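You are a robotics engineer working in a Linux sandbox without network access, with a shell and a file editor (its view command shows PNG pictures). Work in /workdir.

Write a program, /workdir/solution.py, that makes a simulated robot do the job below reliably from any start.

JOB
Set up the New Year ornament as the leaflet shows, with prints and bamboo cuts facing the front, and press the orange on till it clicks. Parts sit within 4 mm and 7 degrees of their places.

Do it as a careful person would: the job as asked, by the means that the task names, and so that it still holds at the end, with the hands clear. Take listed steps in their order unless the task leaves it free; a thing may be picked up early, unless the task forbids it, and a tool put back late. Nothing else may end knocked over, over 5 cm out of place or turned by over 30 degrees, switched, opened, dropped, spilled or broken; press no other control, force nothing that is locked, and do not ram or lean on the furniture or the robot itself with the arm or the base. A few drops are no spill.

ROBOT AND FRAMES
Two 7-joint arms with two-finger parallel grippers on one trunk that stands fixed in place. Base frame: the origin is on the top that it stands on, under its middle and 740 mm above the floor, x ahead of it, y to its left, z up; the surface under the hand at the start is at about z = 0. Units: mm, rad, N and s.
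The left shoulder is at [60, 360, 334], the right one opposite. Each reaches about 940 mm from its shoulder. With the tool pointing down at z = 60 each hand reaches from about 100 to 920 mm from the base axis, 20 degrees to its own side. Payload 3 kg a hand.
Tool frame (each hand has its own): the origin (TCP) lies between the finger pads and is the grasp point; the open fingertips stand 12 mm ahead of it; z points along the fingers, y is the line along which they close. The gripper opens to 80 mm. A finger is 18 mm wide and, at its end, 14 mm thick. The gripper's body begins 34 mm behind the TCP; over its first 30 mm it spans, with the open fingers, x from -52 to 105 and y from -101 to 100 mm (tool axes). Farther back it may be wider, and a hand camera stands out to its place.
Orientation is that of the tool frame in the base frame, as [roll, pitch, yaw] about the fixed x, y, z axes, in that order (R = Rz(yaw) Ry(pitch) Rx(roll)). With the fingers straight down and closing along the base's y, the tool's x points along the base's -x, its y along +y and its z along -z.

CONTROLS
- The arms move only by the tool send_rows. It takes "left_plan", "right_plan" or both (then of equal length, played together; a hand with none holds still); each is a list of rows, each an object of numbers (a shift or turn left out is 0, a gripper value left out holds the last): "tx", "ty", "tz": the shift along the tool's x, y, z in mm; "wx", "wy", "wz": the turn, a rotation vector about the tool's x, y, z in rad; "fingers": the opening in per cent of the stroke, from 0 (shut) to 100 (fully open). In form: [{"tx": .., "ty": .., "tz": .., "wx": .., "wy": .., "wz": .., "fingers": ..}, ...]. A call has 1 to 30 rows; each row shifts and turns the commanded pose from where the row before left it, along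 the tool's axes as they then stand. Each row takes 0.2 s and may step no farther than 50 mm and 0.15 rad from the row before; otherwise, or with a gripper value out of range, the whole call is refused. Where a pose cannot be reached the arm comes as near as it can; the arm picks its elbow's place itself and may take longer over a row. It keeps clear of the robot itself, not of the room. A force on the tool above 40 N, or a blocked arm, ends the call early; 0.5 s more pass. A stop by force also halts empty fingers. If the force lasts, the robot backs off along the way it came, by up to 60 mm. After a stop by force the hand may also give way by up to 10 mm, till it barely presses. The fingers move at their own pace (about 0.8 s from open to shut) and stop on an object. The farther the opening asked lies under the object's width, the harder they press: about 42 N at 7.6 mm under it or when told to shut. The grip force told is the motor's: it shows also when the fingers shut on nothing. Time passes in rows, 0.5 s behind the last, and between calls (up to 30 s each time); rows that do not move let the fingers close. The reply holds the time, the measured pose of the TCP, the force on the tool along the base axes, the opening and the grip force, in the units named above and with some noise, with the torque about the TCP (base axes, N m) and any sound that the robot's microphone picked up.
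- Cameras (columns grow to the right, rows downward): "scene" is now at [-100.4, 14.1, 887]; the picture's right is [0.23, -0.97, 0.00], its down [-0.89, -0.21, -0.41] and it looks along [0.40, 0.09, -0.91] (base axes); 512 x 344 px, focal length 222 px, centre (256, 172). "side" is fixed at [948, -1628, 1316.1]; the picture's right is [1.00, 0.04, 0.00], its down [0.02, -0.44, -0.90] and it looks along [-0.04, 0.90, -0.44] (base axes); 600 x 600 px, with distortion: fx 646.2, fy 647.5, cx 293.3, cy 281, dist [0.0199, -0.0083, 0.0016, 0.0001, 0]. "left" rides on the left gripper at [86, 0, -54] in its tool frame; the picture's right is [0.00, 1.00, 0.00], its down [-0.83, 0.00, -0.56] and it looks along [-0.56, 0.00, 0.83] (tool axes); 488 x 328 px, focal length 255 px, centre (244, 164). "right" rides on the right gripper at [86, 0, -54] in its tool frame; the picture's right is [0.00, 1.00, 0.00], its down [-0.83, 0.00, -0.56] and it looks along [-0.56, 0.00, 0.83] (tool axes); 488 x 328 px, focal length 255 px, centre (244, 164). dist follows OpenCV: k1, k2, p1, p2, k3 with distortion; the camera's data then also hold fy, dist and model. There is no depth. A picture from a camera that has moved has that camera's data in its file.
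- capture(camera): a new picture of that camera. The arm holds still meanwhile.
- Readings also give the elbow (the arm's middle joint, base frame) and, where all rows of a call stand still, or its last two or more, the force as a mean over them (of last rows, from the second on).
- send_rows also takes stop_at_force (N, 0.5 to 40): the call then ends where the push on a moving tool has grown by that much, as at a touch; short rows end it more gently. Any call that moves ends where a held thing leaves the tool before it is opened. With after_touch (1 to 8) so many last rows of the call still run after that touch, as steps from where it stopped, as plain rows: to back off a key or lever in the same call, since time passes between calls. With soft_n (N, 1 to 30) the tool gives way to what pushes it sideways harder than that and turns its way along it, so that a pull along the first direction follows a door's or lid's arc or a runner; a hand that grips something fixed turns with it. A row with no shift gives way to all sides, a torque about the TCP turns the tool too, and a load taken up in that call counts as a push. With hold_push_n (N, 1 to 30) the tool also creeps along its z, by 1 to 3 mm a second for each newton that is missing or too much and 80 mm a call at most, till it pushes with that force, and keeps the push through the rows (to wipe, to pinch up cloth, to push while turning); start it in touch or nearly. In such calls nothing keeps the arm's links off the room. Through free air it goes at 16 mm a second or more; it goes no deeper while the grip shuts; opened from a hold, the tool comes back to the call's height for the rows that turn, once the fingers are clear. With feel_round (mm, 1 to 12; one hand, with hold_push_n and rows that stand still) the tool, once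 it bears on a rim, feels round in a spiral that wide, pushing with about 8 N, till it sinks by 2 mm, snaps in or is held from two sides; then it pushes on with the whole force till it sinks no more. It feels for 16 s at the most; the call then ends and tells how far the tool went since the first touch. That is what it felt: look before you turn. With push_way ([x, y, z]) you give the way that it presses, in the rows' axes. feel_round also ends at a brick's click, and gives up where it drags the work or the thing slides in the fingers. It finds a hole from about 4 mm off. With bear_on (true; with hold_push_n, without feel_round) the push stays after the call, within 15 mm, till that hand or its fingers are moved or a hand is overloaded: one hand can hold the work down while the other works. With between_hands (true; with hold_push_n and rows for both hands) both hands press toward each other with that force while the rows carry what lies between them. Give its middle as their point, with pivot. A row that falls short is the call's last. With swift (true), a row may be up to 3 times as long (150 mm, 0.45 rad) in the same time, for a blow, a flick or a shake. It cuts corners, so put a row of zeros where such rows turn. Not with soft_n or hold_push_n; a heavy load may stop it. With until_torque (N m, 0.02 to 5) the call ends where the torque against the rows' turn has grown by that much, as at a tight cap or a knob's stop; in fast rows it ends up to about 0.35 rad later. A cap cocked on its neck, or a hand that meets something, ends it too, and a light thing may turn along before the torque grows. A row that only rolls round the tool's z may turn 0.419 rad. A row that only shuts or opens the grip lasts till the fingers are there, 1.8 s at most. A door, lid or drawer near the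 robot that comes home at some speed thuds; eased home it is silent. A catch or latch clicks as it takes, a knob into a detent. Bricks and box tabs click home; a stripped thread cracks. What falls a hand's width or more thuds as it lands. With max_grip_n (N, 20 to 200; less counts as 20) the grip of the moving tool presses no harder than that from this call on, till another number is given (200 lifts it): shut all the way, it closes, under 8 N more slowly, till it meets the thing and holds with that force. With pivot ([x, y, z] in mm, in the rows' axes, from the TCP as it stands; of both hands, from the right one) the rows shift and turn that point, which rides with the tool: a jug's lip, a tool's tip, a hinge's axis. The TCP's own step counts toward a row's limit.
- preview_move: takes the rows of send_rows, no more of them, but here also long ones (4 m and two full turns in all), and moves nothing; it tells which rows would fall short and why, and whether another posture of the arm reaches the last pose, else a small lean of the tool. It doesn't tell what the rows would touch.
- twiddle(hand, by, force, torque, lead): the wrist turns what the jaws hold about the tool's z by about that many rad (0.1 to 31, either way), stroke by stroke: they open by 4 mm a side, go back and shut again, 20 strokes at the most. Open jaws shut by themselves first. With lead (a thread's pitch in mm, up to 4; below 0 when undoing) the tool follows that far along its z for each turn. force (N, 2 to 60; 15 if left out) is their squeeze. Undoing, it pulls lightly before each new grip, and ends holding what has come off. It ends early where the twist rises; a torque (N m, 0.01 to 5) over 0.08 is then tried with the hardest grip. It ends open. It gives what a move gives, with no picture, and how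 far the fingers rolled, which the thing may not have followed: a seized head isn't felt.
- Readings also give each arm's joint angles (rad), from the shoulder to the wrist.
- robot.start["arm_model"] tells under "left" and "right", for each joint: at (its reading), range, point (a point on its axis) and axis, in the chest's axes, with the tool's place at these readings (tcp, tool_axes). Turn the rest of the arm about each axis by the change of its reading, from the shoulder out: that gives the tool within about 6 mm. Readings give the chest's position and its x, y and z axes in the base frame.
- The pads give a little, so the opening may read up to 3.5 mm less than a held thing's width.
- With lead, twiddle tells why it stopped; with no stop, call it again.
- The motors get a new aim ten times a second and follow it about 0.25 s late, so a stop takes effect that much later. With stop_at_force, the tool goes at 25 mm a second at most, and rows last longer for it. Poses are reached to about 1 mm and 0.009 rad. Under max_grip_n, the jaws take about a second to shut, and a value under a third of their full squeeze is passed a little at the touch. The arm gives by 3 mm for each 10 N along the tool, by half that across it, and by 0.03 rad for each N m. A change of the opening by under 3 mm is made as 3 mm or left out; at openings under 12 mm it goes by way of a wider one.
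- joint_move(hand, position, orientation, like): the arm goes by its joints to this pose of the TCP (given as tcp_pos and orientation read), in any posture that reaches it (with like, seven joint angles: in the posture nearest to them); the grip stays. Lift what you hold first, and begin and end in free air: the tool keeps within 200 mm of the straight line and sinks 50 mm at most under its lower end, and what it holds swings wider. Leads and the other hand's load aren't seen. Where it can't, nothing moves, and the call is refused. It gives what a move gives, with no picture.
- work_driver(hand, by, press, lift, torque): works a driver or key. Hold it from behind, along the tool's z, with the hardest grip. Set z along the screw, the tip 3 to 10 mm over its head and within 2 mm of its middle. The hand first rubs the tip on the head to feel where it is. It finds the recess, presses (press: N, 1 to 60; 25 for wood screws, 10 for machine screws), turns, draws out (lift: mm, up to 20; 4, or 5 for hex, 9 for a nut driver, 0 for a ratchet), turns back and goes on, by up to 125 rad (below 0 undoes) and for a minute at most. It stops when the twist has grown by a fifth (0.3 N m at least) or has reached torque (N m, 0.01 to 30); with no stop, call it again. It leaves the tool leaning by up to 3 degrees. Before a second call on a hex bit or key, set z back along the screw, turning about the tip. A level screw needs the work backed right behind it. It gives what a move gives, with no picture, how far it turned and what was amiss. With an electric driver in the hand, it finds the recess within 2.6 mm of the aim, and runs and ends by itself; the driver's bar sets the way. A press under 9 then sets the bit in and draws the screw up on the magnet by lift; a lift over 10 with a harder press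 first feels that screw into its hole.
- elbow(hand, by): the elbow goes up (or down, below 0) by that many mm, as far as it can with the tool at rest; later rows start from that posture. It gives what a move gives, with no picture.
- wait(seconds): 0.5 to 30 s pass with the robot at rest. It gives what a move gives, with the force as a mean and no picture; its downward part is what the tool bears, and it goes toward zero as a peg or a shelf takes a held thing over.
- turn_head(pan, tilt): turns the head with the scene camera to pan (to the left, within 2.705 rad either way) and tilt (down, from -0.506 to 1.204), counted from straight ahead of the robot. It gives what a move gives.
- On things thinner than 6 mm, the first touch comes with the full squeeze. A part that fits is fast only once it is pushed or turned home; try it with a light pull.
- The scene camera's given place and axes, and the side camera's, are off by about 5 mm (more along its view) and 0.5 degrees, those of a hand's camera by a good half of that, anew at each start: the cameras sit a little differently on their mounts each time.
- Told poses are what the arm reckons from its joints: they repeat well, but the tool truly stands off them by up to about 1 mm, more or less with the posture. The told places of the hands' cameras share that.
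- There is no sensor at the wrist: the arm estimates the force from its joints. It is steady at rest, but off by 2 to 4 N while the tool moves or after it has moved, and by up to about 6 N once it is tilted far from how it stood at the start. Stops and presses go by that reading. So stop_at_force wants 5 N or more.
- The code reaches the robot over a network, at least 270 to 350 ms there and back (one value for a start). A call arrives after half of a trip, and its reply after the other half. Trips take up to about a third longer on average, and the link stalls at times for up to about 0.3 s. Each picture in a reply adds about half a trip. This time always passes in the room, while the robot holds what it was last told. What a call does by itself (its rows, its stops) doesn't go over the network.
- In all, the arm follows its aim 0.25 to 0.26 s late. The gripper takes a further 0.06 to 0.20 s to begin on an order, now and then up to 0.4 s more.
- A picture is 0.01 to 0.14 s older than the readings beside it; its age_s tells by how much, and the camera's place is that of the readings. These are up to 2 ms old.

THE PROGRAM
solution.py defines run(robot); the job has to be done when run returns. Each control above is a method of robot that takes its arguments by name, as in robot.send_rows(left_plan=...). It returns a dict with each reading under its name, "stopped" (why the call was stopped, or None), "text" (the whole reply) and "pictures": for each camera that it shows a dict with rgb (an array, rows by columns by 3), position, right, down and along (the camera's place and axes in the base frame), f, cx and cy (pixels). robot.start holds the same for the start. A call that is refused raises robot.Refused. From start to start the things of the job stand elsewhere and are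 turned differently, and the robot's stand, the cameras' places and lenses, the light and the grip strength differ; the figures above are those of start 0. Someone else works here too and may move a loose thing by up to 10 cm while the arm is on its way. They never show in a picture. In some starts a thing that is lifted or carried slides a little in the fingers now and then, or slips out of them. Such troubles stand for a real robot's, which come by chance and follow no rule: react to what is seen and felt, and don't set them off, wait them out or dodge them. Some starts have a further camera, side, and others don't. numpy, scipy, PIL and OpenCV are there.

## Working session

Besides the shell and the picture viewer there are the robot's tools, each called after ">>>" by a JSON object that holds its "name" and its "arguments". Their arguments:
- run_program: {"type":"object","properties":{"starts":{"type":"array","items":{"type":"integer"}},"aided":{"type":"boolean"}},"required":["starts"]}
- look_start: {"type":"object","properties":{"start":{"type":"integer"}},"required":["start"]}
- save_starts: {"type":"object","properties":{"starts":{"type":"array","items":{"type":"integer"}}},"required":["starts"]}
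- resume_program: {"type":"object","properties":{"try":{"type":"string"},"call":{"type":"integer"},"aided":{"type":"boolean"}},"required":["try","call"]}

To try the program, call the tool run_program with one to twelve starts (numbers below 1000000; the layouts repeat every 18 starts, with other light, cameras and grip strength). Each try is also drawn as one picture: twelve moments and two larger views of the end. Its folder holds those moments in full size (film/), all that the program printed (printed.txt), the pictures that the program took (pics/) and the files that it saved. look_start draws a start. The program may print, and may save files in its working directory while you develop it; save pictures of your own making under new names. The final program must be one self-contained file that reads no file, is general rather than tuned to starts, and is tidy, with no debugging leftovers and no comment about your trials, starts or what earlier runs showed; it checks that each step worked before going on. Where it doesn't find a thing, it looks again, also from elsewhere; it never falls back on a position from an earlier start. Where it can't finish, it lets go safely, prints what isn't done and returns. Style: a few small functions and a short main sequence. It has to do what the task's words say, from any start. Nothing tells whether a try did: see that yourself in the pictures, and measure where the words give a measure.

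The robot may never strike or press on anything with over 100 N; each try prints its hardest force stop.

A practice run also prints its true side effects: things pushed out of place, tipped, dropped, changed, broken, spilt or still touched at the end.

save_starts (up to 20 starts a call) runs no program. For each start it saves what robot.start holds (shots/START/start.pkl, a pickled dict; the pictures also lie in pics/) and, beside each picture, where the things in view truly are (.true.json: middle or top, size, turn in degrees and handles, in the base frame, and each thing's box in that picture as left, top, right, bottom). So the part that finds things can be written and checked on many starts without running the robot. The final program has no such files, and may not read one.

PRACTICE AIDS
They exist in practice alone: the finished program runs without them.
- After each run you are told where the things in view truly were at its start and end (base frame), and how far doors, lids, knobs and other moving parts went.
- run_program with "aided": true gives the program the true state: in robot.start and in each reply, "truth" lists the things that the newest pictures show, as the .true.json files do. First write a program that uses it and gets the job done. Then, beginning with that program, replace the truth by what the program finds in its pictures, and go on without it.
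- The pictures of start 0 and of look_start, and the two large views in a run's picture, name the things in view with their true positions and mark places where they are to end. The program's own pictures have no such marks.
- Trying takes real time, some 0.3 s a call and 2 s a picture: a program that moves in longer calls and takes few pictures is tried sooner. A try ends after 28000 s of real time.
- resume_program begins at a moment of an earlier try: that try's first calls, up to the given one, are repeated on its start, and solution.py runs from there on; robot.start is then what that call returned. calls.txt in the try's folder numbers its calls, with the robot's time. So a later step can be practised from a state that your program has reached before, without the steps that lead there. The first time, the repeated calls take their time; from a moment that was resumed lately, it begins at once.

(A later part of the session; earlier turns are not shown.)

```bash
cd /workdir && cat src/f_motion.py && cat src/e_arm.py
```

```text
# ---------------------------------------------------------------- moving

FREE_AIR = 90  # the arms travel above this, over any loose part wherever it may be
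ABOVE_ALL = 280  # and above this while the tall things are not yet found
MARGIN = 18
PARKED = np.array([-1.5, -0.4, 0, 1.9, 0, 1.5, -0.8])
JOINT_WEIGHTS = np.array([1, 1, 0.8, 1, 0.6, 0.6, 0.3])
MAST = [drum(58, 0, 60), block(96, 32, 0, 110, flat(-20)), drum(40, 0, 680, pose((-10, 0, 100), (0, -0.19, 0))),
        drum(110, 740, 980, flat(-120))]


class Arm(Linkage):
    """An arm's readings, its camera, and what it holds."""

    def __init__(self, start, side):
        super().__init__(start, side)
        self.side, self.slip, self.load, self.span = side, Node(), None, 0
        self.refused, self.balked = collections.deque(maxlen=6), collections.deque(maxlen=6)  # postures
        self.note(start)
        picture = start['pictures'][side]
        axes = Rotation.from_matrix(np.transpose([picture[k] for k in ('right', 'down', 'along')])).as_matrix()
        self.mount = Node(inv(self.tool) @ frame(axes, picture['position']))
        self.aim, self.gain = self.tool, np.ones(3, np.float32)
        base = flat(*self.points[0, :2])
        self.base = [drum(104, 0, 180, base), drum(85, 0, 280, base), block(110, 110, 0, 80, base @ flat(-70), 60)]

    def note(self, reply):
        """Takes up the readings. `tool` is where the joints put the tool, `stance` where the pictures do."""
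        def read(name):
            return np.array(reply[f'{self.side}_{name}'])
        self.tool = frame(Rotation.from_euler('xyz', read('orientation')).as_matrix(), read('tcp_pos'))
        self.q, self.width, self.force = read('joint angles'), float(read('gripper_width')), read('wrist_force')
        self.stance = self.slip.parent = Node(self.tool)

    def reckoned(self, tool):
        """The reading at which the tool will truly have this pose, going by the last fit."""
        return self.tool @ inv(self.stance.T) @ tool

    def dazzled(self):
        """Whether its camera is so bright that pale things no longer show."""
        return self.gain.max() > 1.45

    def balking(self, q):
        """The dislike for postures with the wrist beside the arm's own base, or where the arm has fallen short."""
        def wrist(q):
            return self.forward(q)[1][..., 13, :2]
        return (np.exp(np.minimum(240 - norm(wrist(q) - self.points[0, :2]), 60) / 20)
                + sum(8 * np.exp(-(norm(wrist(q) - wrist(p)) / 60) ** 2) for p in self.balked))

    def rough_hand(self):
        return np.vstack([ROUGH_HAND, carried(self.load.T, bulk(self.load))]) if self.load else ROUGH_HAND

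    def rough_balls(self, q):
        tool, links = self.forward(q)
        return np.concatenate([links, carried(tool, self.rough_hand())], -2)


def bulk(thing):
    """A few balls that cover a thing."""
    return balls(8, np.unique((np.vstack([thing.shape.corners, thing.shape.dots[:40]]) / 12).round(), axis=0) * 12)


class Cell:
    """The robot and the things known to stand around it."""

    def __init__(self, robot):
        self.robot, self.things, self.board, self.holder, self.leaflet = robot, [], None, None, None
        self.floor, self.heard = ABOVE_ALL, ''
        self.table = ConvexHull(grid((-40, 800), (-740, 740))).equations
        self.arms = [Arm(robot.start, side) for side in ('left', 'right')]
        self.body = MAST + self.arms[0].base + self.arms[1].base  # with the berth that the robot gives itself

    def other(self, arm):
        return self.arms[arm is self.arms[0]]

    def call(self, control, **arguments):
        """Uses a control, and notices when a held thing has slipped out. Gives why it was stopped, if it was."""
        try:
            reply = getattr(self.robot, control)(**arguments)
        except self.robot.Refused as refusal:
            raise NoWay(f'{control} was refused: {refusal}') from None
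        self.heard += str(reply.get('heard', ''))
        for arm in self.arms:
            arm.note(reply)
        for arm in self.arms:
            if arm.load and (arm.width < 0.35 * arm.span or 'left the tool' in str(reply['stopped'])):
                thing, arm.load = arm.load, None
                thing.attach(None, flat(*arm.tool[:2, 3]))
                for each in self.arms:
                    each.aim = each.tool
                raise Lost(thing)
        return reply['stopped']

    def blocks(self, without=()):
        left_out = [*without, *(arm.load for arm in self.arms)]
        return [b for thing in self.things if thing not in left_out for b in thing.blocks()]

    def shoot(self, *arms):
        """Pictures from these hands, once they have come to rest."""
        self.call('wait', seconds=0.5)
        spheres = [part for a in self.arms
                   for part in (a.forward(a.q)[1], carried(a.tool, HAND_BODY), finger_balls(a.tool, a.width))]
        spheres += [balls(80, np.linspace(a.points[0] * [1, 1, 0], a.points[0], 5)) for a in self.arms]
        spheres = np.vstack([*spheres, balls(60, [[0, 0, 20], [0, 0, 90]])])
        shots = [Shot(arm, self.robot.capture(camera=arm.side)['pictures'][arm.side], spheres, self.table) for arm in arms]
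        for shot in shots:
            shot.balance()
        return shots

    def slide(self, arm, tool, step=40, **options):
        """Moves the tool in a straight line. Gives why it was stopped, if it was."""
        start, way = arm.aim, twist(inv(arm.aim) @ tool).reshape(2, 3)
        count, rows = int(max(norm(way) / (step, 0.1))) + 1, []
        for k in range(1, count + 1):
            row = twist(inv(arm.aim) @ start @ pose(*way * k / count))
            row = np.r_[row[:3].round(1), row[3:].round(3)]
            arm.aim = arm.aim @ pose(row[:3], row[3:])
            rows.append(dict(zip(('tx', 'ty', 'tz', 'wx', 'wy', 'wz'), row.tolist())))
        for k in range(0, count, 30):
            if stopped := self.call('send_rows', **{f'{arm.side}_plan': rows[k:k + 30]}, **options):
                arm.aim = start @ pose(*way * (apply(inv(start), arm.tool[:3, 3]) @ way[0]) / (way[0] @ way[0] + 1e-3))
                break
        if (apart(arm.aim, arm.tool) > (2.5, 0.03)).any():
            arm.aim = arm.tool
        return stopped

    def reach(self, arm, tool, step=40, suspect=None, **options):
        """Slides to a pose that nothing should keep the hand from. If something does, the suspect is looked for."""
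        for _ in range(2):
            if stopped := self.slide(arm, tool, step, **options):
                break
            if (apart(tool, arm.tool) < (2.5, 0.03)).all():
                return
        if stopped and 'blocked' not in stopped:
            raise Lost(suspect) if suspect else Trouble(f'the {arm.side} hand was {stopped}')
        arm.balked.append(arm.q)
        raise NoWay(f'the {arm.side} hand fell short')

    def grip(self, arm, opening, **options):
        self.call('send_rows', **{f'{arm.side}_plan': [{'fingers': min(opening / 0.8, 100)}]}, **options)

    def room(self, arm, q, others=None):
        """How much more than the margins each posture keeps from everything; below 0 it is too near."""
        spheres, other = arm.rough_balls(q), self.other(arm)
        others = other.rough_balls(other.q) if others is None else others
        return np.minimum.reduce([clearance(spheres[..., 5:, :], self.blocks(), self.floor) - MARGIN,
                                  self.robot_room(spheres, others), *[150 * norm(q - p) - 30 for p in arm.refused]])

    def robot_room(self, spheres, others):
        """How far an arm's balls keep from the robot's body, the other arm's balls and the arm's own links."""
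        return np.minimum.reduce([clearance(spheres[..., 5:, :], self.body, -np.inf), gap(spheres, others) - 24,
                                  gap(spheres[..., :5, :], spheres[..., 12:, :]) - 26,
                                  gap(spheres[..., 5:10, :], spheres[..., 16:, :]) - 8])

    def straying(self, arm, q):
        """How far each posture takes the load from where it is best carried: low, and over the table's open part."""
        if not arm.load:
            return 0 * q[..., 0]
        spot = apply(arm.forward(q)[0] @ arm.load.T, arm.load.shape.middle)
        under = balls(40, spot * [1, 1, 0] + 30 * Z)[:, None]
        return np.maximum.reduce([spot[:, 2] - 270, (spot[:, :2] @ self.table[:, :2].T + self.table[:, 2]).max(1) + 90,
                                  -clearance(under, self.leaflet.blocks() + self.body, -np.inf, 0)])

    def advance(self, arm, a, b, stray):
        """How far the straight way from posture a to b is clear. From a tight spot it only must not get tighter."""
        along = np.linspace(a, b, int(norm((b - a) * JOINT_WEIGHTS) / 0.035) + 2)
        room = self.room(arm, along)
        blocked = np.flatnonzero((room < min(room[0] - 0.5, -3)) | (self.straying(arm, along) > stray))
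        return along[max(blocked[0] - 4, 0)] if len(blocked) else b

    def route(self, arm, goal):
        """Postures from here to the goal, with a clear straight way between each two.

        Ways grow from both ends till they meet. The longer that takes, the farther the load may stray."""
        trees, target, least = ([[arm.q]], [[goal]]), goal, self.straying(arm, np.array([arm.q, goal])).max()
        for turn in range(900):
            stray = least + 15 + turn ** 2 / 300
            for tree in trees[::(-1) ** turn]:
                way = tree[norm((np.array([way[-1] for way in tree]) - target) * JOINT_WEIGHTS).argmin()]
                end = self.advance(arm, way[-1], target, stray)
                tree.append(way + [end])
                met, target = end is target, end
            if met:
                return self.shorten(arm, trees[0][-1] + trees[1][-1][-2::-1], stray)
            target = tree[DICE.integers(len(tree))][-1] + DICE.normal(0, min(0.1 + turn / 60, 0.6), 7)
            target = np.clip(target, arm.low + 0.15, arm.high - 0.15)
        raise NoWay(f'the {arm.side} arm has no clear way')

    def shorten(self, arm, way, stray):
        """Leaves out the postures that a way can do without."""
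        for k in range(len(way) - 1, 0, -1):
            if k == 1 or self.advance(arm, way[0], way[k], stray) is way[k]:
                return way[:1] + self.shorten(arm, way[k:], stray)
        return way

    def hop(self, arm, q, halvings=2):
        """One move by the joints. Where the robot refuses it, it is made in halves, and at last by rows."""
        tool = arm.forward(q)[0]
        try:
            stopped = self.call('joint_move', hand=arm.side, position=tool[:3, 3].tolist(), like=q.tolist(),
                                orientation=Rotation.from_matrix(tool[:3, :3]).as_euler('xyz').tolist())
        except NoWay:
            if halvings:
                self.hop(arm, (arm.q + q) / 2, halvings - 1)
                return self.hop(arm, q, halvings - 1)
            stopped = self.slide(arm, tool)
            if not stopped and abs((arm.q - q) * JOINT_WEIGHTS).max() > 0.25:
                arm.refused.append(q)
                raise
        arm.aim = arm.tool if stopped or (apart(tool, arm.tool) > (2.5, 0.03)).any() else tool
        if stopped:
            raise Trouble(f'the {arm.side} arm was {stopped}')

    def travel(self, arm, goal):
        """Takes the arm through free air to these joint angles, in short moves."""
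        if abs(goal - arm.q).max() < 0.03:
            return
        way = self.route(arm, goal)
        for a, b in zip(way, way[1:]):
            for q in np.linspace(a, b, int(abs((b - a) * JOINT_WEIGHTS).max() / 0.7) + 2)[1:]:
                self.hop(arm, q)

    def rise(self, arm):
        """Lifts the hand straight up into free air, gently at first."""
        height = min(headroom(self, arm.aim[None], arm.rough_hand())[0], 250)
        top = flat(z=height) @ arm.aim
        if height > 30:
            self.reach(arm, flat(z=25) @ arm.aim, step=7)
        if height > 0:
            self.reach(arm, top)

    def park(self, arm):
        if abs(arm.q - PARKED).max() > 0.3:
            self.travel(arm, PARKED)

    def make_way(self, arm):
        """Parks the other arm. Where this one is in its way, it leaves first."""
        try:
            self.park(self.other(arm))
        except NoWay:
            self.park(arm)
            self.park(self.other(arm))

    def aim_camera(self, arms, spot, distances, tilts, dislike, subjects=(), others=None):
        """Takes one of the hands to where its camera has a free view of the spot. Gives that arm, or None."""
        heading, tilt, distance = grid(np.arange(0, 360, 20) * DEG, np.multiply(tilts, DEG), distances).T
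        looking_down = frame([Y, X, -Z], np.outer(distance, Z))
        cameras = flat(*spot, heading) @ frame(spin(Y, -tilt), np.zeros(3)) @ looking_down
        towards = unit(cameras[:, :3, 3] - spot)
        sight = np.stack([balls(8, spot + towards * s) for s in np.linspace(45, min(distances) - 40, 16)], 1)
        hidden = clearance(sight, self.blocks(subjects) + MAST, -np.inf) < 0
        if others is not None:
            hidden |= gap(sight, others[others[:, 3] > 8]) < -8
        wish, options = 4 * hidden + distance / 200 + dislike(towards), []
        for arm in arms:
            Q = arm.postures(cameras @ inv(arm.mount.T))
            cost = np.nan_to_num(arm.strain(Q) / 2 + norm((Q - arm.q) * JOINT_WEIGHTS) / 6, nan=np.inf) + wish[:, None]
            best = np.argsort(cost, 1)[:, :12:4]
            Q, cost = np.take_along_axis(Q, best[..., None], 1), np.take_along_axis(cost, best, 1)
            Q, cost = Q[cost < np.inf], cost[cost < np.inf] + 10 * arm.dazzled()
            if len(Q):
                rooms = self.room(arm, Q, self.other(arm).rough_balls(PARKED) if others is None else others)
                options += [(c + 3 * np.exp(-room / 10), arm, q) for c, q, room in zip(cost, Q, rooms) if room > 3]
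        for _, arm, q in sorted(options, key=lambda option: option[0])[:12:3]:
            try:
                if others is None:
                    self.make_way(arm)
                self.travel(arm, q)
                return arm
            except NoWay as trouble:
                print(f'Trying another view, as {trouble}.')
        return None

    def look(self, spot, distances, tilts, dislike, arms=None, subjects=()):
        """A list with a picture of the spot, or without where no hand gets there."""
        arm = self.aim_camera(arms or self.arms, np.array(spot, float), distances, tilts, dislike, subjects)
        return self.shoot(arm) if arm else []


def headroom(cell, tools, hand):
    """How far each tool has to go up till the hand (balls) is in free air."""
    spheres = carried(tools, hand)
    least = np.maximum(cell.floor + MARGIN + 4 - (spheres[..., 2] - spheres[..., 3]).min(-1), 0)
    height, blocks = np.full(len(tools), np.inf), cell.blocks()
    for more in range(0, 220, 20):
        low = np.flatnonzero(height == np.inf)
        free = low[clearance(spheres[low] + np.outer(least[low] + more, [0, 0, 1, 0])[:, None], blocks) > MARGIN + 3]
        height[free] = least[free] + more
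    return height
# ---------------------------------------------------------------- the arms' geometry

def balls(radius, centres):
    return np.c_[centres, np.broadcast_to(radius, len(centres))]


def carried(T, spheres):
    """The balls (x, y, z, radius) as carried by each pose."""
    centres = apply(T, spheres[:, :3])
    return np.concatenate([centres, np.broadcast_to(spheres[:, 3:], centres.shape[:-1] + (1,))], -1)


def gap(some, others):
    """Least distance between two sets of balls."""
    between = norm(some[..., :, None, :3] - others[..., None, :, :3])
    return (between - some[..., :, None, 3] - others[..., None, :, 3]).min((-1, -2))


ROUGH_HAND = np.vstack([balls(42, grid([0], [-75, -38, 0, 38, 75], [-68])),
                        balls(24, grid([0], [-45, -15, 15, 45], [-12])),
                        balls(28, [[90, 0, -65], [50, 0, -80], [-38, 0, -62]]),
                        balls(50, [[0, 0, -130], [0, 45, -130]])])
HAND_BODY = np.vstack([balls(12, grid([-12, 12], np.linspace(-95, 95, 15), [-42])),
                       balls(27, grid([0], np.linspace(-84, 82, 10), [-62])),
                       balls(33, grid([0], np.linspace(-78, 76, 7), [-88])),
                       balls(13, grid([-43], [-9, 9], [-53, -71])),
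                       balls(14, grid([82, 99], [-6, 6], [-57, -73])),
                       balls(12, [[40, 0, -87], [55, 0, -81], [70, 0, -76]]),
                       balls(48, [[0, 0, -130], [0, 0, -165]]), balls(34, [[0, 62, -132]])])
FINGER = np.vstack([balls(4.5, grid([-4.7, 0, 4.7], np.linspace(inner, outer, 2 + (outer > 14)), [z]))
                    for z, inner, outer in ((7.7, 4.5, 9.5), (2, 4.5, 10.5), (-4, 5.5, 13), (-10, 9, 16),
                                            (-16, 11, 19), (-23, 10, 22), (-30, 7, 22))])


def finger_balls(tools, openings):
    return np.concatenate([carried(tools @ flat(yaw=yaw) @ flat(y=openings / 2), FINGER) for yaw in (0, np.pi)], -2)


def swing(axis, u, v):
    """The angle about the axis that takes u towards v."""
    return np.arctan2(dot(np.cross(u, v), axis), dot(u, v) - dot(u, axis) * dot(v, axis))


def swing_twice(a, b, u, v, branch):
    """The angles about two square axes that take u to v, turning about b first."""
    middle = (dot(v, a)[..., None] * a + dot(u, b)[..., None] * b
              + (branch * np.sqrt(dot(u, u) - dot(v, a) ** 2 - dot(u, b) ** 2))[..., None] * np.cross(a, b))
    return swing(a, middle, v), swing(b, u, middle)


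class Linkage:
    """The joints of one arm, with balls for its links."""

    def __init__(self, start, side):
        model = start['arm_model'][side]
        chest = frame(np.transpose(start['chest axes']), start['chest position'])
        self.at, (self.low, self.high) = np.array(model['at']), np.transpose(model['range'])
        self.whim = np.zeros(7)  # a liking for some postures, drawn anew so that a second try goes another way
        self.points, self.axes = apply(chest, np.array(model['point'])), unit(model['axis'] @ chest[:3, :3].T)
        self.tool_at = chest @ frame(Rotation.from_matrix(np.transpose(model['tool_axes'])).as_matrix(), model['tcp'])
        (shoulder, _, upper, elbow, wrist, _, flange), a = self.points, self.axes
        back, up = a[4] * np.sign(a[4] @ (elbow - wrist)), -self.tool_at[:3, 2]
        inward = -a[5] * np.sign(shoulder[1])
        self.link_balls = [
            (0, balls(66, [shoulder + 60 * a[1], shoulder - 60 * a[1]])),
            (1, balls(62, np.linspace(shoulder, upper, 5)[1:4])),
            (2, balls(66, [elbow + 50 * a[3], elbow - 50 * a[3]])),
            (4, balls(60, [wrist + 340 * back, wrist + 280 * back, wrist + 220 * back])),
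            (4, balls([42, 42, 55], [wrist + k * back + j * inward for k, j in ((150, 60), (80, 85), (0, 70))])),
            (5, balls(54, [wrist, flange + 75 * up, flange + 140 * up]))]

    def turn(self, joint, by):
        axes = spin(self.axes[joint], by)
        return frame(axes, self.points[joint] - axes @ self.points[joint])

    def forward(self, q):
        """The tool's pose and the links' balls for joint angles."""
        links = list(itertools.accumulate((self.turn(j, q[..., j] - self.at[j]) for j in range(7)), np.matmul))
        return links[6] @ self.tool_at, np.concatenate([carried(links[j], b) for j, b in self.link_balls], -2)

    @np.errstate(invalid='ignore')
    def postures(self, tools):
        """A fan of joint angles for each tool pose; NaN where one is out of range."""
        (shoulder, _, _, elbow, wrist, _, _), a = self.points, self.axes
        d7 = np.linspace(self.low[6] + 0.1, self.high[6] - 0.1, 48)[:, None, None] - self.at[6]
        G = (tools @ inv(self.tool_at))[..., None, None, None, :, :] @ self.turn(6, -d7)
        u, v, span = wrist - elbow, shoulder - elbow, apply(inv(G), shoulder) - wrist
        d4 = swing(a[3], u, v) - np.arccos((u @ u + v @ v - dot(span, span)) / (2 * norm(u) * norm(v)))
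        both = np.array([1, -1])
        d5, d6 = swing_twice(a[4], a[5], span, apply(self.turn(3, -d4), shoulder) - wrist, both[:, None])
        R = G[..., :3, :3] @ spin(a[5], -d6) @ spin(a[4], -d5) @ spin(a[3], -d4)
        d1, d2 = swing_twice(a[0], a[1], a[2], R @ a[2], both)
        d3 = swing(a[2], a[3], spin(a[1], -d2) @ spin(a[0], -d1) @ R @ a[3])
        q = np.stack(np.broadcast_arrays(d1, d2, d3, d4, d5, d6, d7), -1) + self.at
        q = ((q - self.low) % (2 * np.pi) + self.low).reshape(tools.shape[:-2] + (-1, 7))
        q[~((q > self.low + 0.05) & (q < self.high - 0.05)).all(-1)] = np.nan
        return q

    def strain(self, q):
        """How awkward a posture is."""
        room = np.minimum(q - self.low, self.high - q)
        return np.exp(-room / 0.2).sum(-1) * 2 + q ** 2 @ [0.03, 0, 0.12, 0, 0.06, 0, 0] + (q - self.at) @ self.whim
```

```bash
cd /workdir && cat src/c_parts.py
```

```text
# ---------------------------------------------------------------- the things

PAD = 55
TABLE, BLACK, INK, WHITE, PAPER = (190, 165, 125), (51, 51, 51), (58, 52, 46), (209, 210, 206), (205, 206, 203)
GOLD, BRASS, GILT, RED, ORANGE = (190, 155, 72), (74, 58, 30), (210, 164, 77), (185, 60, 55), (195, 116, 48)
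WOOD, BEECH, DIM_WOOD, BROWN = (187, 168, 130), (160, 133, 97), (128, 113, 86), (140, 110, 75)
STRAW, ROPE, CREAM, SHADE = (160, 134, 85), (85, 72, 44), (196, 186, 153), (82, 68, 50)
GREEN, PINE, LEAF, CUT, PITH = (75, 129, 62), (46, 62, 43), (58, 95, 54), (218, 215, 172), (180, 172, 122)
GREY, KHAKI, OCHRE, SEPIA, BLUSH = (90, 89, 89), (155, 140, 95), (105, 82, 45), (95, 80, 68), (232, 201, 196)
UPRIGHT = pose(turn=(np.pi / 2, 0, 0))
LEAN = pose((0, -96.3, 0), (62 * DEG, 0, 0))
POLES = ((0, 6, 92), (-5.3, -3.1, 74), (5.3, -3.1, 60))
RINGS = ((-100, 18, 19), (100, 18, 19), (80, -50, 17))
BOARD_TOP, BOARD_CORNERS = 14, np.c_[rect(138, 82), [8] * 4]
ALL_ROUND, ACROSS, ALONG = range(0, 360, 10), (0, 180), (90, 270)


class Kind:
    """A mesh, its blocks, and its holds: (point, width, headings of the hand, dislike).

    `period` is the turn in degrees after which it looks the same, 0 for a round thing; `yaws` are the ways
    it may face."""

    def __init__(self, name, skins, blocks, holds=(), period=360, yaws=None):
        self.name, self.skins, self.blocks, self.holds, self.period = name, skins, blocks, holds, period
        self.shape, self.yaws = Shape(*skins), np.array(yaws or range(0, period or 1, 15)) * DEG

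    def resting(self, axes):
        """The poses in which the thing, turned so, just touches the floor with its middle over the origin."""
        lowest = (axes[..., 2, :] @ self.shape.corners.T).min(-1)
        return frame(axes, -axes @ self.shape.middle * [1, 1, 0] - lowest[..., None] * Z)


def joined(members):
    """One kind for a group of (kind, pose). It stands for the first of them."""
    skins = [(apply(T, points), colours) for kind, T in members for points, colours in kind.skins]
    return Kind(members[0][0].name, skins, []) if members[1:] else members[0][0]


def clips(y, low, high, side, top):
    return [slab(rect(10, 1.7), low, high, side, top, flat(x, y + k)) for x in (-60, 60) for k in (-4.8, 4.8)]


def turned(colour, radii, heights):
    """A round thing with a dark hole under it, as wide as the first radius."""
    hole = (0, 8, np.multiply(colour, 0.2)), (radii[0] - 1.2, 8, np.multiply(colour, 0.45))
    return lathe(*hole, *[(r, z, colour) for r, z in zip(radii, heights)], n=40)


def pole(x, y, z):
    outer, inner = circle(5.3, 16), circle(3.3, 16)
    return loft((outer, 28, GREEN), (outer, z + 1.6 * outer[:, 1], CUT), (inner, z + 1.6 * inner[:, 1], PITH),
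                (inner * 0, z, PITH), at=flat(x, y))


def label(r, half_angle, low, high, colour):
    """A patch on the barrel's front."""
    return loft(*[(-np.vstack([arc(r, half_angle, 9), arc(15, half_angle, 9)[::-1]]), z, colour) for z in (low, high)])


def sketch(x, y, size, board, screen=None):
    """One of the leaflet's drawings of the board, perhaps with the screen on it."""
    corners = np.array([[-39, -3], [23, -17], [40, 3], [-24, 17], [-16, 10], [32, 2], [32, 35], [-16, 44]]) * size + [x, y]
    return [decal(corners[:4], 0.1, board, LEAN)] + [decal(corners[4:], 0.2, screen, LEAN) for _ in range(bool(screen))]


def hold_on_poles(heading):
    across = spin(Z, heading * DEG)[:, 1]
    offsets = np.array(POLES) @ across
    middle = 56 * Z + across * (offsets.max() + offsets.min()) / 2
    return middle, np.ptp(offsets) + 10.4, [heading], (heading % 60 > 0) / 2


BOARD = Kind('board', [
    slab(rect(137.8, 81.8), -1, 13, BLACK), slab(octagon(22.8, 5), 14, 21, BLACK), *clips(70, 14, 31, BRASS, GOLD),
    *[tube(circle(r + 2), circle(r), 14, 22, BRASS, GOLD, BRASS, flat(x, y)) for x, y, r in RINGS],
    tube(rect(16.5, 6), rect(14.4, 3.9), 14, 26, BRASS, GOLD, BRASS, flat(-80, -52)),
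    *[slab(rect(2.5, 6.4), 14, 26.5, BRASS, GOLD, flat(x, 70)) for x in (-103.5, 103.5)]],
    [block(138, 82, 0, 14), block(23, 23, 0, 21), block(106, 7, 0, 32, flat(0, 70)), block(17, 6, 0, 27, flat(-80, -52)),
     *[drum(r + 2, 0, 22, flat(x, y)) for x, y, r in RINGS]], [((0, 0, 27.5), 45.6, ACROSS + ALONG, 0)])
HOLDER = Kind('holder', [
    slab(rect(130, 45), 0, 8, BEECH, (175, 148, 109)), *clips(30, 8, 28, BEECH, BEECH),
    tube(rect(9.5, 5.5), rect(7.3, 3.4), 8, 26, BEECH, BEECH, DIM_WOOD, flat(-50, -30)),
    tube(rect(16.5, 6), rect(14.4, 3.9), 8, 22, BEECH, BEECH, DIM_WOOD, flat(60, -30))],
    [block(130, 45, 0, 8), block(70, 7, 0, 28, flat(0, 30)), block(10, 6, 0, 26, flat(-50, -30)),
     block(17, 6, 0, 22, flat(60, -30))])
LEAFLET = Kind('leaflet', [
    slab(rect(210, 148.5) + [0, 151.5], -1.5, 0, PAPER, at=LEAN), *sketch(-149, 220, 1.08, BLACK),
    *sketch(-50, 207, 0.83, GREY, OCHRE), *sketch(149, 207, 0.85, GREY, KHAKI), *sketch(-27, 37, 1.29, BLACK, OCHRE),
    *sketch(49, 120, 1, GREY, KHAKI), *sketch(150, 120, 1, GREY, KHAKI), *sketch(-152, 32, 1, GREY, KHAKI),
    *[decal(rect(a, b) + [x, y], 0.1, colour, LEAN) for x, y, a, b, colour in (
        (126, 49.5, 57, 34.5, BLACK), (-144, 130, 42, 31, KHAKI), (-43, 126, 43, 27, KHAKI), (60, 228, 38, 21, KHAKI),
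        (48, 197, 46, 9, GREY))], decal(octagon(21, 7) + [126, 49], 0.2, KHAKI, LEAN)],
    [block(215, 152, -60, 6, LEAN @ flat(0, 150)), block(215, 60, 0, 170, flat(0, 45))], yaws=range(-135, -40, 10))
FOOT = Kind('foot', [
    tube(octagon(27, 7.6), octagon(24.5, 6.2), 0, 44, WOOD, WOOD, DIM_WOOD), slab(octagon(24.5, 6.2), 0, 0.2, SHADE),
    *[slab(circle(7, 16) + [0, 22], 26, 27.1, SHADE, at=flat(yaw=k * np.pi / 2) @ UPRIGHT) for k in range(4)]],
    [block(27, 27, 0, 44, corner=8)], [((0, 0, 30), 54, ACROSS + ALONG, 0)], period=90)
SCREEN = Kind('screen', [
    slab(rect(99.9, 1.9), 0, 124.9, SEPIA, INK), decal(rect(97.7, 60) + [0, 62.4], 2, GILT, UPRIGHT),
    decal(circle(12.2, 16) + [64.3, 102.2], 2.1, RED, UPRIGHT)],
    [block(100, 2, 0, 125)], [((-32, 0, 106), 4, [0], 0), ((32, 0, 106), 4, [180], 0), ((0, 0, 106), 4, ACROSS, 3)])
TRAY = Kind('tray', [
    loft((octagon(0, 0), 0, WOOD), (octagon(22.8, 5), 0, DIM_WOOD), (octagon(22.8, 5), 7.3, DIM_WOOD),
         (octagon(26, 6), 7.3, WOOD), (octagon(50, 16), 7.3, WOOD), (octagon(50, 16), 25, WOOD),
         (octagon(47, 14.2), 25, DIM_WOOD), (octagon(47, 14.2), 11, BEECH), (octagon(0, 0), 11, BEECH)),
    lathe((45, 11.2, RED), (38, 11.2, WHITE), (0, 11.2, WHITE), n=4), slab(circle(6, 16), 11, 21.5, WOOD, at=flat(0, -5)),
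    tube(rect(9.5, 5.5), rect(7.35, 3.45), 11, 29, (135, 50, 45), RED, (110, 35, 35), flat(0, 38))],
    [block(50, 50, 8, 25, corner=22, wall=3), block(50, 50, 8, 11, corner=22), drum(6, 0, 21.5, flat(0, -5)),
     block(9.5, 5.5, 11, 29, flat(0, 38)), block(22.8, 22.8, 0, 8, corner=8)],
    [((0, -5, 25.5), 12, ALL_ROUND, 0.5), ((0, -48.5, 25.5), 3, ACROSS, 0), ((-48.5, 0, 25.5), 3, ALONG, 0),
     ((48.5, 0, 25.5), 3, ALONG, 0), ((0, 0, -2), 45.6, ACROSS + ALONG, 10)])
LARGE = Kind('large mochi', [
    turned(WHITE, (7.7, 22, 26.9, 29, 28, 26.9, 23.6, 17.9, 10, 5, 5, 4, 0),
           (0, 0, 1.8, 6.5, 14.4, 18.7, 22.6, 25.2, 25.7, 25.7, 32.2, 33.8, 33.8))],
    [drum(29, 0, 26), drum(5, 0, 34)], [((0, 0, 20), 58, ALL_ROUND, 0)], period=0)
FAN = Kind('fan', [
    slab(np.vstack([[0, 40], arc(56, 58 * DEG) + [0, 50]]), -1.5, 1.5, RED, at=UPRIGHT), slab(rect(5.9, 2), 0, 50, INK),
    slab(circle(11, 16) + [0, 89], 1, 1.7, GILT, at=UPRIGHT)],
    [block(6, 2, 0, 60), block(30, 1.5, 55, 106), block(48, 1.5, 68, 96)],
    [((0, 0, 88), 3, ACROSS, 0), ((0, 0, 37), 12, ALONG, 10)])
SMALL = Kind('small mochi', [
    turned(WHITE, (6.7, 17.6, 21.1, 22.9, 22.1, 21.1, 18.5, 14.2, 8, 3.5, 3.5, 2.5, 0),
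           (0, 0, 1.8, 5.5, 12.2, 15.6, 18.7, 20.9, 21.2, 21.2, 27.6, 29, 29))],
    [drum(23, 0, 22), drum(4, 0, 29)], [((0, 0, 17), 46, ALL_ROUND, 0)], period=0)
FRUIT = Kind('orange', [
    turned(ORANGE, (4.7, 7, 10.9, 13.8, 15.2, 14.5, 12.4, 8.8, 3.5, 0), (0, 0, 2.6, 6.2, 11, 15.8, 19.5, 22.5, 24.1, 24.2))],
    [drum(15, 0, 25)], [((0, 0, 16.5), 30, ALL_ROUND, 0)], period=0)
FRUIT.shape.colours[FRUIT.shape.faces[..., 2].min(1) > 24] = LEAF  # without edges, as it may point any way
TUB = Kind('tub', [
    lathe((0, 0, STRAW), (16.7, 0, STRAW), (17.2, 12.1, ROPE), (17.2, 15.5, STRAW), (17.2, 25.1, ROPE),
          (17.2, 28.5, STRAW), (17.1, 33.8, STRAW), (13.7, 33.8, ROPE), (12.8, 5, (46, 37, 23)), (0, 5, ROPE))],
    [drum(17, 0, 34)], [((0, 0, 30), 34, ALL_ROUND, 0)], period=0)
BAMBOO = Kind('bamboo', [slab(circle(11.5), 0, 28, PINE), *[pole(*p) for p in POLES]],
              [drum(11.5, 0, 36), *[drum(5.2, 0, z + 8, flat(x, y)) for x, y, z in POLES]],
              [hold_on_poles(heading) for heading in ALL_ROUND])
BARREL = Kind('barrel', [
    lathe((0, 0, CREAM), (14.3, 0, CREAM), (15.9, 10, BROWN), (15.9, 11.8, CREAM), (16.2, 21, CREAM),
          (15.5, 32.7, BROWN), (15.5, 34.7, CREAM), (15, 36, CREAM), (0, 36, CREAM)),
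    label(16.4, 36 * DEG, 12.8, 32.2, RED), label(16.6, 21 * DEG, 17, 28.5, BLUSH)],
    [drum(16, 0, 36)], [((0, 0, 30), 32, ALL_ROUND, 0)])
PLAQUE = Kind('plaque', [
    slab(rect(13, 2.5), 0, 66, WOOD), decal([(9, 42.3), (8.4, 60.3), (-3.5, 60.3), (-7, 55), (-7, 42.3)], 2.6, SEPIA, UPRIGHT),
    decal([(5.4, 16.7), (8.5, 24), (8, 35), (-8, 35), (-8.7, 24), (-5.6, 16.7)], 2.6, INK, UPRIGHT)],
    [block(13, 2.5, 0, 66)], [((0, 0, 52), 26, ALONG, 0), ((0, 0, 52), 5, ACROSS, 0)])
SLOTS = {SCREEN: flat(0, 30, 8), FAN: flat(-50, -30, 8), PLAQUE: flat(60, -30, 8)}


class Node:
    """A pose within a parent's; a fit to pictures may adjust it."""

    def __init__(self, T=np.eye(4), parent=None):
        self.T, self.parent = T, parent

    def chain(self):
        return (self.parent.chain() if self.parent else []) + [self]

    def world(self):
        return self.parent.world() @ self.T if self.parent else self.T

    def attach(self, parent, T=None):
        """Hands it to another parent, at the given pose in the base frame or where it is."""
        T = self.world() if T is None else T
        self.parent, self.T = parent, inv(parent.world()) @ T if parent else T


class Thing(Node):
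    def __init__(self, kind, T=np.eye(4), parent=None):
        super().__init__(T, parent)
        self.kind, self.shape, self.name, self.lost = kind, kind.shape, kind.name, False

    def blocks(self):
        return [(self.world() @ T, *rest) for T, *rest in self.kind.blocks]

    def centre(self):
        return apply(self.world(), self.shape.middle)

    def standing(self):
        """Whether it is in its place or upright on the table."""
        return bool(self.parent) or self.T[2, 2] > np.cos(4 * DEG) and self.T[2, 3] < 4
```

```bash
cd /workdir && cat src/g_find.py; ls runs | tail -14
```

```text
# ---------------------------------------------------------------- finding the things

ON_TABLE = leeway(10, 15, lift=0.05, tilt=0.02)
CLEAR = 0.88  # the merit from which a thing counts as seen
EVERYWHERE = np.array([[20, -700], [800, 740]])
FIRST = operator.itemgetter(0)


def likeness(shots, kind, poses, dots=1500):
    return sum(np.array(shot.likeness(kind, poses, dots)) for shot in shots)


def merit(shots, thing, things):
    """How well the pictures bear a thing out, by its edges and, less, by its colours."""
    (score,), (area,) = likeness(shots, thing.kind, thing.world()[None])
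    share, count = support(shots, [thing], things)
    return share * count / (count + 15) + min(score / (area + 50), 2) / 4


def peaks(poses, scores, count, distance, angle=np.pi, axes=(0,)):
    """The best poses that differ from each other, in place or by the way that one of these axes points."""
    best = []
    for k in np.argsort(-scores)[:5000]:
        alike = [poses[best, :3, axis] @ poses[k, :3, axis] >= np.cos(angle) for axis in axes]
        if len(best) < count and not np.all([norm(poses[best, :3, 3] - poses[k, :3, 3]) < distance, *alike], 0).any():
            best.append(k)
    return poses[best]


def climb(shots, kind, poses, moves):
    """Takes each pose to where the colours match best, by ever smaller shares of the moves about its middle."""
    moves, middle = np.diag(moves * [1, 1, 1, 1, 1, kind.period > 0])[moves > 0], flat(*kind.shape.middle)
    moves, poses, scores = np.vstack([np.zeros(6), moves, -moves]), poses.copy(), np.zeros(len(poses))
    for scale, dots in ((0.6, 500), (0.3, 1000), (0.12, 1500)):
        steps, moving = middle @ pose(*np.split(moves * scale, 2, 1)) @ inv(middle), np.arange(len(poses))
        for _ in range(8):
            near = poses[moving, None] @ steps
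            found = likeness(shots, kind, near.reshape(-1, 4, 4), dots)[0].reshape(len(near), -1)
            poses[moving], scores[moving] = near[np.arange(len(near)), found.argmax(1)], found.max(1)
            moving = moving[found.argmax(1) > 0]
            if not len(moving):
                break
    return poses, scores


def level_moves(step, degrees):
    return np.array([step, step, 0, 0, 0, degrees * DEG])


def odd_spots(shots, things, area, step, levels, rests):
    """Each of the rests on each spot where the pictures show something unknown, on the table or a known thing."""
    spots = grid(*(np.arange(low, high, step) for low, high in area.T), np.add(levels, 8))
    spots = spots[(np.nansum([shot.strangeness(spots) - 0.8 for shot in shots], 0) > 0) & on_table(shots[0].table, spots)]
    blocks = MAST + [b for thing in things for b in thing.blocks()]
    borne = clearance(balls(0, spots - 10 * Z)[:, None], blocks) < 0
    spots = spots[borne & (clearance(balls(5, spots)[:, None], blocks, -np.inf) >= 0)]
    return (flat(*(spots - 8 * Z).T)[:, None] @ rests).reshape(-1, 4, 4)


def settle(shots, thing, things):
    """Turns a standing thing to where it fits the pictures best. Gives its merit."""
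    kind, tried = thing.kind, []
    poses, scores = climb(shots, kind, flat(*thing.world()[:3, 3], kind.yaws), level_moves(4, 8))
    starts = peaks(poses, scores, 4, np.inf, min(kind.period / 6, 25) * DEG)
    for T, reaches in [(T, (4, 2.5, 1.5)) for T in starts] + [(starts[0], (12, 8, 6, 4, 2.5, 1.5))]:
        thing.attach(thing.parent, T)
        fit(shots, [thing], things, {thing: ON_TABLE}, reaches)
        tried.append((merit(shots, thing, things), thing.T))
    best, thing.T = max(tried, key=FIRST)
    return best


def standing(shots, kind, things, area):
    """Matches, each with its merit, for a thing that stands on the table between two corners."""
    step, wide = np.clip(kind.shape.radius / 5, 5, 20), np.ptp(kind.shape.corners[:, :2], axis=0).max() > 50
    poses = odd_spots(shots, things, area, step, [0], flat(yaw=kind.yaws[:None if wide else 1]))
    if len(poses):
        poses = peaks(poses, likeness(shots, kind, poses, 60 + int(kind.shape.radius))[0], 10, 4 * step, 40 * DEG)
        for T in peaks(*climb(shots, kind, poses, level_moves(step, 15)), 3, kind.shape.radius):
            match = Thing(kind, T)
            yield settle(shots, match, things + [match]), match


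def unlikelihood(match, things):
    """What speaks against a pose: that it reaches into known things, or that it touches nothing."""
    dots = carried(match.T, balls(0, match.shape.dots[:400]))
    room = clearance(dots[:, None], [b for thing in things for b in thing.blocks()])
    return 2 * np.mean(room < -3) + max(room.min() - 5, 0) / 20


def fallen(shots, kind, things, area):
    """The same for a thing that lies in any way, perhaps on another. The foot is alike from both ends."""
    turns = grid(range(0, 360, 20), range(0, 91 if kind is FOOT else 181, 45), range(0, kind.period or 1, 45))
    heading, tilt, roll = turns[(turns[:, 1] % 180 > 0) | (turns[:, 2] == 0)].T * DEG
    rests, step = kind.resting(spin(Z, heading) @ spin(X, tilt) @ spin(Z, roll)), np.clip(kind.shape.radius / 5, 6, 20)
    poses, axes = odd_spots(shots, things, area, step, range(0, 120, 5), rests), (0, 2) if kind.period else (2,)
    if len(poses):
        poses = peaks(poses, likeness(shots, kind, poses, 120)[0], 80, 3 * step, 35 * DEG, axes)
        for T in peaks(*climb(shots, kind, poses, leeway(step, 20)), 20, 12, 25 * DEG, axes):
            match = Thing(kind, T)
            fit(shots, [match], things + [match], {match: leeway(4, 10)}, (4, 3, 2, 1.5))
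            yield merit(shots, match, things + [match]) - unlikelihood(match, things), match


def matches(shots, searches, things, area):
    """What the searches (way, kind) find besides the known things."""
    for shot in shots:
        shot.set_backdrop(things)
    for search, kind in searches if shots else ():
        yield from search(shots, kind, things, area)


def evidence(shots, match, things):
    """How much of the pictures a match explains, with some favour for one that stands."""
    trial = Thing(match.kind, match.T)
    fit(shots, [trial], things + [trial], {trial: leeway(1, 0.1)}, (2.5, 1.5))
    share, count = support(shots, [trial], things + [trial])
    amount = count * (1.5 * share - 0.5) + likeness(shots, trial.kind, trial.T[None])[0, 0] / 20
    return amount + 0.18 * abs(amount) * match.standing()


def two_views(cell, thing, distances):
    """Pictures of a thing's place from its front and from another side."""
    spot = thing.centre()
    shots = cell.look(spot, distances, (15, 30), lambda towards: 3 * towards @ thing.world()[:3, 1], subjects=[thing])
    way = sum(unit((shot.camera()[:3, 3] - spot) * [1, 1, 0]) for shot in shots) + 0 * X
    return shots + cell.look(spot, distances, (25, 40), lambda towards: 3 * (towards @ way) ** 2, subjects=[thing])


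def examine(cell, match, searches, things):
    """Looks at a match from close by. Gives the merit of what it turns out to be, and that."""
    shots = two_views(cell, match, (220, 280, 340, 450))
    found = list(matches(shots, searches, things, match.centre()[:2] + [[-50], [50]]))
    score, match = max(found, key=lambda pair: evidence(shots, pair[1], things), default=(0, match))
    LOG('examine %s %.2f %s' % (match.name, score, match.T[:3, 2:].T.ravel()), cell, None, None)
    return score, match


def find(cell, shots, searches, things, near=None):
    """The pose of a thing. What is not clear or may have fallen is examined, and the hands look elsewhere.

    The longer nothing better turns up, the less will do."""
    name, examined = searches[0][1].name, []
    needed = {LEAFLET.name: 0.6, BOARD.name: 0.75, HOLDER.name: 0.8}.get(name, CLEAR)
    spots = grid((220, 500), (-450, -150, 150, 450), [0])
    if near is not None:
        spots = [near, *sorted(spots, key=lambda spot: norm(spot - near))]
    for looks, spot in enumerate([*spots, *spots]):
        doubtful = []
        for score, match in matches(shots, searches, things, EVERYWHERE):
            if score > 1 and near is None:
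                return match.T
            if score > needed - 0.4 and all(norm(match.centre() - other.centre()) > 40 for _, other in examined):
                doubtful.append((score, match))
        if doubtful:
            score, match = max(doubtful, key=FIRST)
            LOG('find %s %.2f %s' % (name, score, match.T[:3, 2:].T.ravel()), cell, None, None)
            if score > needed and near is None:
                return match.T
            examined.append(examine(cell, match, searches, things))
        if examined and max(examined, key=FIRST)[0] > needed - 0.35 * min(looks / 12, 1) ** 2:
            return max(examined, key=FIRST)[1].T
        way = unit(np.r_[DICE.normal(size=2), 0])
        shots = shots[-2:] + cell.look(spot, (400, 470), (15, 30), lambda towards: 3 * towards @ way)
    raise Trouble(f'the {name} is nowhere to be seen')


def seen(cell, shots, thing):
    """The merit of a thing where it is believed to be. All the others become the pictures' backdrop."""
    for shot in shots:
        shot.set_backdrop([other for other in cell.things if other is not thing])
    return merit(shots, thing, cell.things)


def best_fit(cell, shots, thing, base, guesses):
    """Fits a part and its base from each guess (pose, leeways). The first holds unless another is clearly better."""
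    common = {shot.stance: leeway(0.7, 0.1) for shot in shots} | {base: leeway(0.3, 0.3, 0.01, 0.01)}
    common[base.chain()[0]] = leeway(1.5, 0.7, 0.01, 0.01)
    seen(cell, shots, thing)
    before, merits, results = {node: node.T for node in [*common, *thing.chain()]}, [], []
    for T, loose in guesses:
        for node in before:
            node.T = T if node is thing else before[node]
        fit(shots, [thing, *base.chain()], cell.things, common | loose, (6, 4, 3, 2, 1.5, 1.5))
        merits.append(merit(shots, thing, cell.things))
        results.append({node: node.T for node in before})
    LOG('guesses %s' % np.round(np.array(merits) * 100), cell, None, None)
    best = np.argmax([merits[0] + 0.1, *merits[1:]])
    for node, T in results[best].items():
        node.T = T
    return merits[best]


def measure(cell, shots, thing):
    """Fits a part that has been let go; a flat one may lean in its slot. Gives its merit."""
    guesses = [(thing.T @ pose(Y * lean / 3, X * lean * DEG), {thing: leeway(1.5, 3, tilt=1.5)})
               for lean in ((0, -3, 3) if thing.kind in SLOTS else (0,))]
    return best_fit(cell, shots, thing, thing.parent or cell.board, guesses)


def shifted(cell, shots, base):
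    """Whether the pictures show that the board or the holder is no longer where it was."""
    share, count = support(shots, [base], cell.things)
    return count > 100 and share < 0.25


def find_again(cell, thing, doubtful=None):
    """Looks for a thing that was moved or has fallen. What it bears comes along, the doubtful part only perhaps."""
    for _ in range(2 * bool(thing.parent)):
        shots = two_views(cell, thing, (200, 260, 340))
        if measure(cell, shots, thing) > 0.55:
            thing.lost = False
            return
        if shifted(cell, shots, thing.chain()[0]):
            find_again(cell, thing.chain()[0], thing)
    group = [thing] + [other for other in cell.things if thing in other.chain()[:-1]]
    guises = [joined([(part.kind, inv(thing.world()) @ part.world()) for part in group if part is not left_out])
              for left_out in dict.fromkeys([None, doubtful])]
    searches = list(itertools.product([standing] if thing in (cell.board, cell.holder) else [standing, fallen], guises))
    others, near = [other for other in cell.things if other not in group], thing.centre() * [1, 1, 0]
    thing.attach(None, find(cell, two_views(cell, thing, (350, 420)), searches, others, near))
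    thing.lost = False
    LOG('found again', cell, thing, [])


def front_view(cell, thing):
    back = thing.world()[:3, 1]
    return cell.look(thing.centre(), (190, 230, 270), (40, 50), lambda towards: 4 * towards @ back, subjects=[thing])


def from_front(shots, thing):
    """Those of the pictures that show a thing's front."""
    return [shot for shot in shots if unit(shot.camera()[:3, 3] - thing.centre()) @ thing.world()[:3, 1] < -0.33]


def study(cell, thing):
    """Makes out from close by which way a standing thing faces."""
    shots = []
    for _ in range(4):
        shots += front_view(cell, thing)
        if not shots or seen(cell, shots, thing) < 0.2 or settle(shots, thing, cell.things) < 0.7:
            raise Lost(thing)
        LOG('study', cell, thing, shots)
        if from_front(shots, thing):
            return


def learn_table(cell, shots):
    """Takes each camera's colour balance and the table's outline from the first pictures."""
    top = []
    for arm in cell.arms:
        points, colours = map(np.vstack, zip(*[shot.bare_table() for shot in shots if shot.arm is arm]))
        table = np.median(colours[(points[:, 0] > 50) & (abs(points[:, 1]) < 450)], 0)
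        pads = np.median([shot.pad_colour() for shot in shots if shot.arm is arm], 0)
        arm.gain = np.float32(table / TABLE if table.max() < 248 else pads / PAD)
        top.append(points[agreement(tint(colours / arm.gain), tint(table / arm.gain)) > -1, :2])
    cells, counts = np.unique(np.vstack(top) // 30, axis=0, return_counts=True)
    cell.table = ConvexHull(cells[counts > 2] * 30 + 15).equations
    for shot in shots:
        shot.balance()
        shot.table = cell.table


def overview(cell):
    """Pictures of the whole table from high up."""
    shots, cell.floor = [], ABOVE_ALL
    for arm in cell.arms:
        arm.gain = np.ones(3, np.float32)
        cell.grip(arm, 80)
        cell.reach(arm, flat(z=max(0, 380 - arm.aim[2, 3])) @ arm.aim)
    for arm in cell.arms:
        cell.park(arm)
    for arm in cell.arms:
        side = np.sign(arm.points[0, 1])
        for x, y in ((180, 100), (330, 500), (540, 300), (440, -60)):
            shots += cell.look([x, side * y, 0], (470, 520), (0, 15, 30), lambda towards: -8 * towards[:, 2], [arm])
        cell.park(arm)
    if len({shot.arm for shot in shots}) < 2:
        raise Trouble('a hand gets no view of the table')
    learn_table(cell, shots)
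    return shots


def calibrate(cell, board, shots):
    """Finds how the cameras sit on the hands, from views of the board all round. Adds these to the shots."""
    for arm in cell.arms:
        ways = np.zeros((1, 3))
        for tilt in (0, 40, 40, 50):
            for shot in cell.look(board.T[:3, 3], (250, 290), [tilt], lambda w: 3 * np.maximum(w @ ways.T, 0).sum(1), [arm]):
                shots.append(shot)
                ways = np.vstack([ways, unit((shot.camera() - board.T)[:3, 3] * [1, 1, 0]) * (tilt > 0)])
        cell.park(arm)
    loose = {board: leeway(4, 2, 0.05, 0.02), **{arm.mount: leeway(4, 0.5) for arm in cell.arms}}
    fit(shots, [board], cell.things, loose, (5, 4, 3, 2))
    fit(shots, [board], cell.things, loose | {shot.stance: leeway(0.3, 0.05) for shot in shots}, (2, 1.5, 1.5))


def survey(cell):
    """Finds every thing on the table."""
    things = cell.things = []
    shots = overview(cell)
    board = cell.board = Thing(BOARD, find(cell, shots, [(standing, BOARD)], things))
    things.append(board)
    loose = {board: leeway(8, 3, 0.05, 0.02), **{arm.mount: leeway(4, 0.5) for arm in cell.arms}}
    fit(shots, [board], things, loose, (6, 4, 3, 2, 1.5))
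    filled = joined([(HOLDER, flat()), *SLOTS.items()])
    holder = cell.holder = Thing(HOLDER, find(cell, shots, [(standing, filled)], things))
    things += [holder] + [Thing(kind, T, holder) for kind, T in SLOTS.items()]
    cell.leaflet = Thing(LEAFLET, find(cell, shots, [(standing, LEAFLET)], things))
    things.append(cell.leaflet)
    cell.floor = FREE_AIR
    calibrate(cell, board, shots)
    fit(shots, things[1:5], things, {holder: ON_TABLE})
    for kind in (TRAY, FOOT, LARGE, SMALL, FRUIT, BAMBOO, BAMBOO, BARREL, TUB, TUB):
        things.append(Thing(kind, find(cell, shots, [(standing, kind)], things)))
    LOG('survey', cell, None, [])
026_start90
026_start92
027_start100
027_start101
027_start102
027_start104
027_start105
027_start107
027_start108
027_start93
027_start94
027_start95
027_start96
027_start99
```

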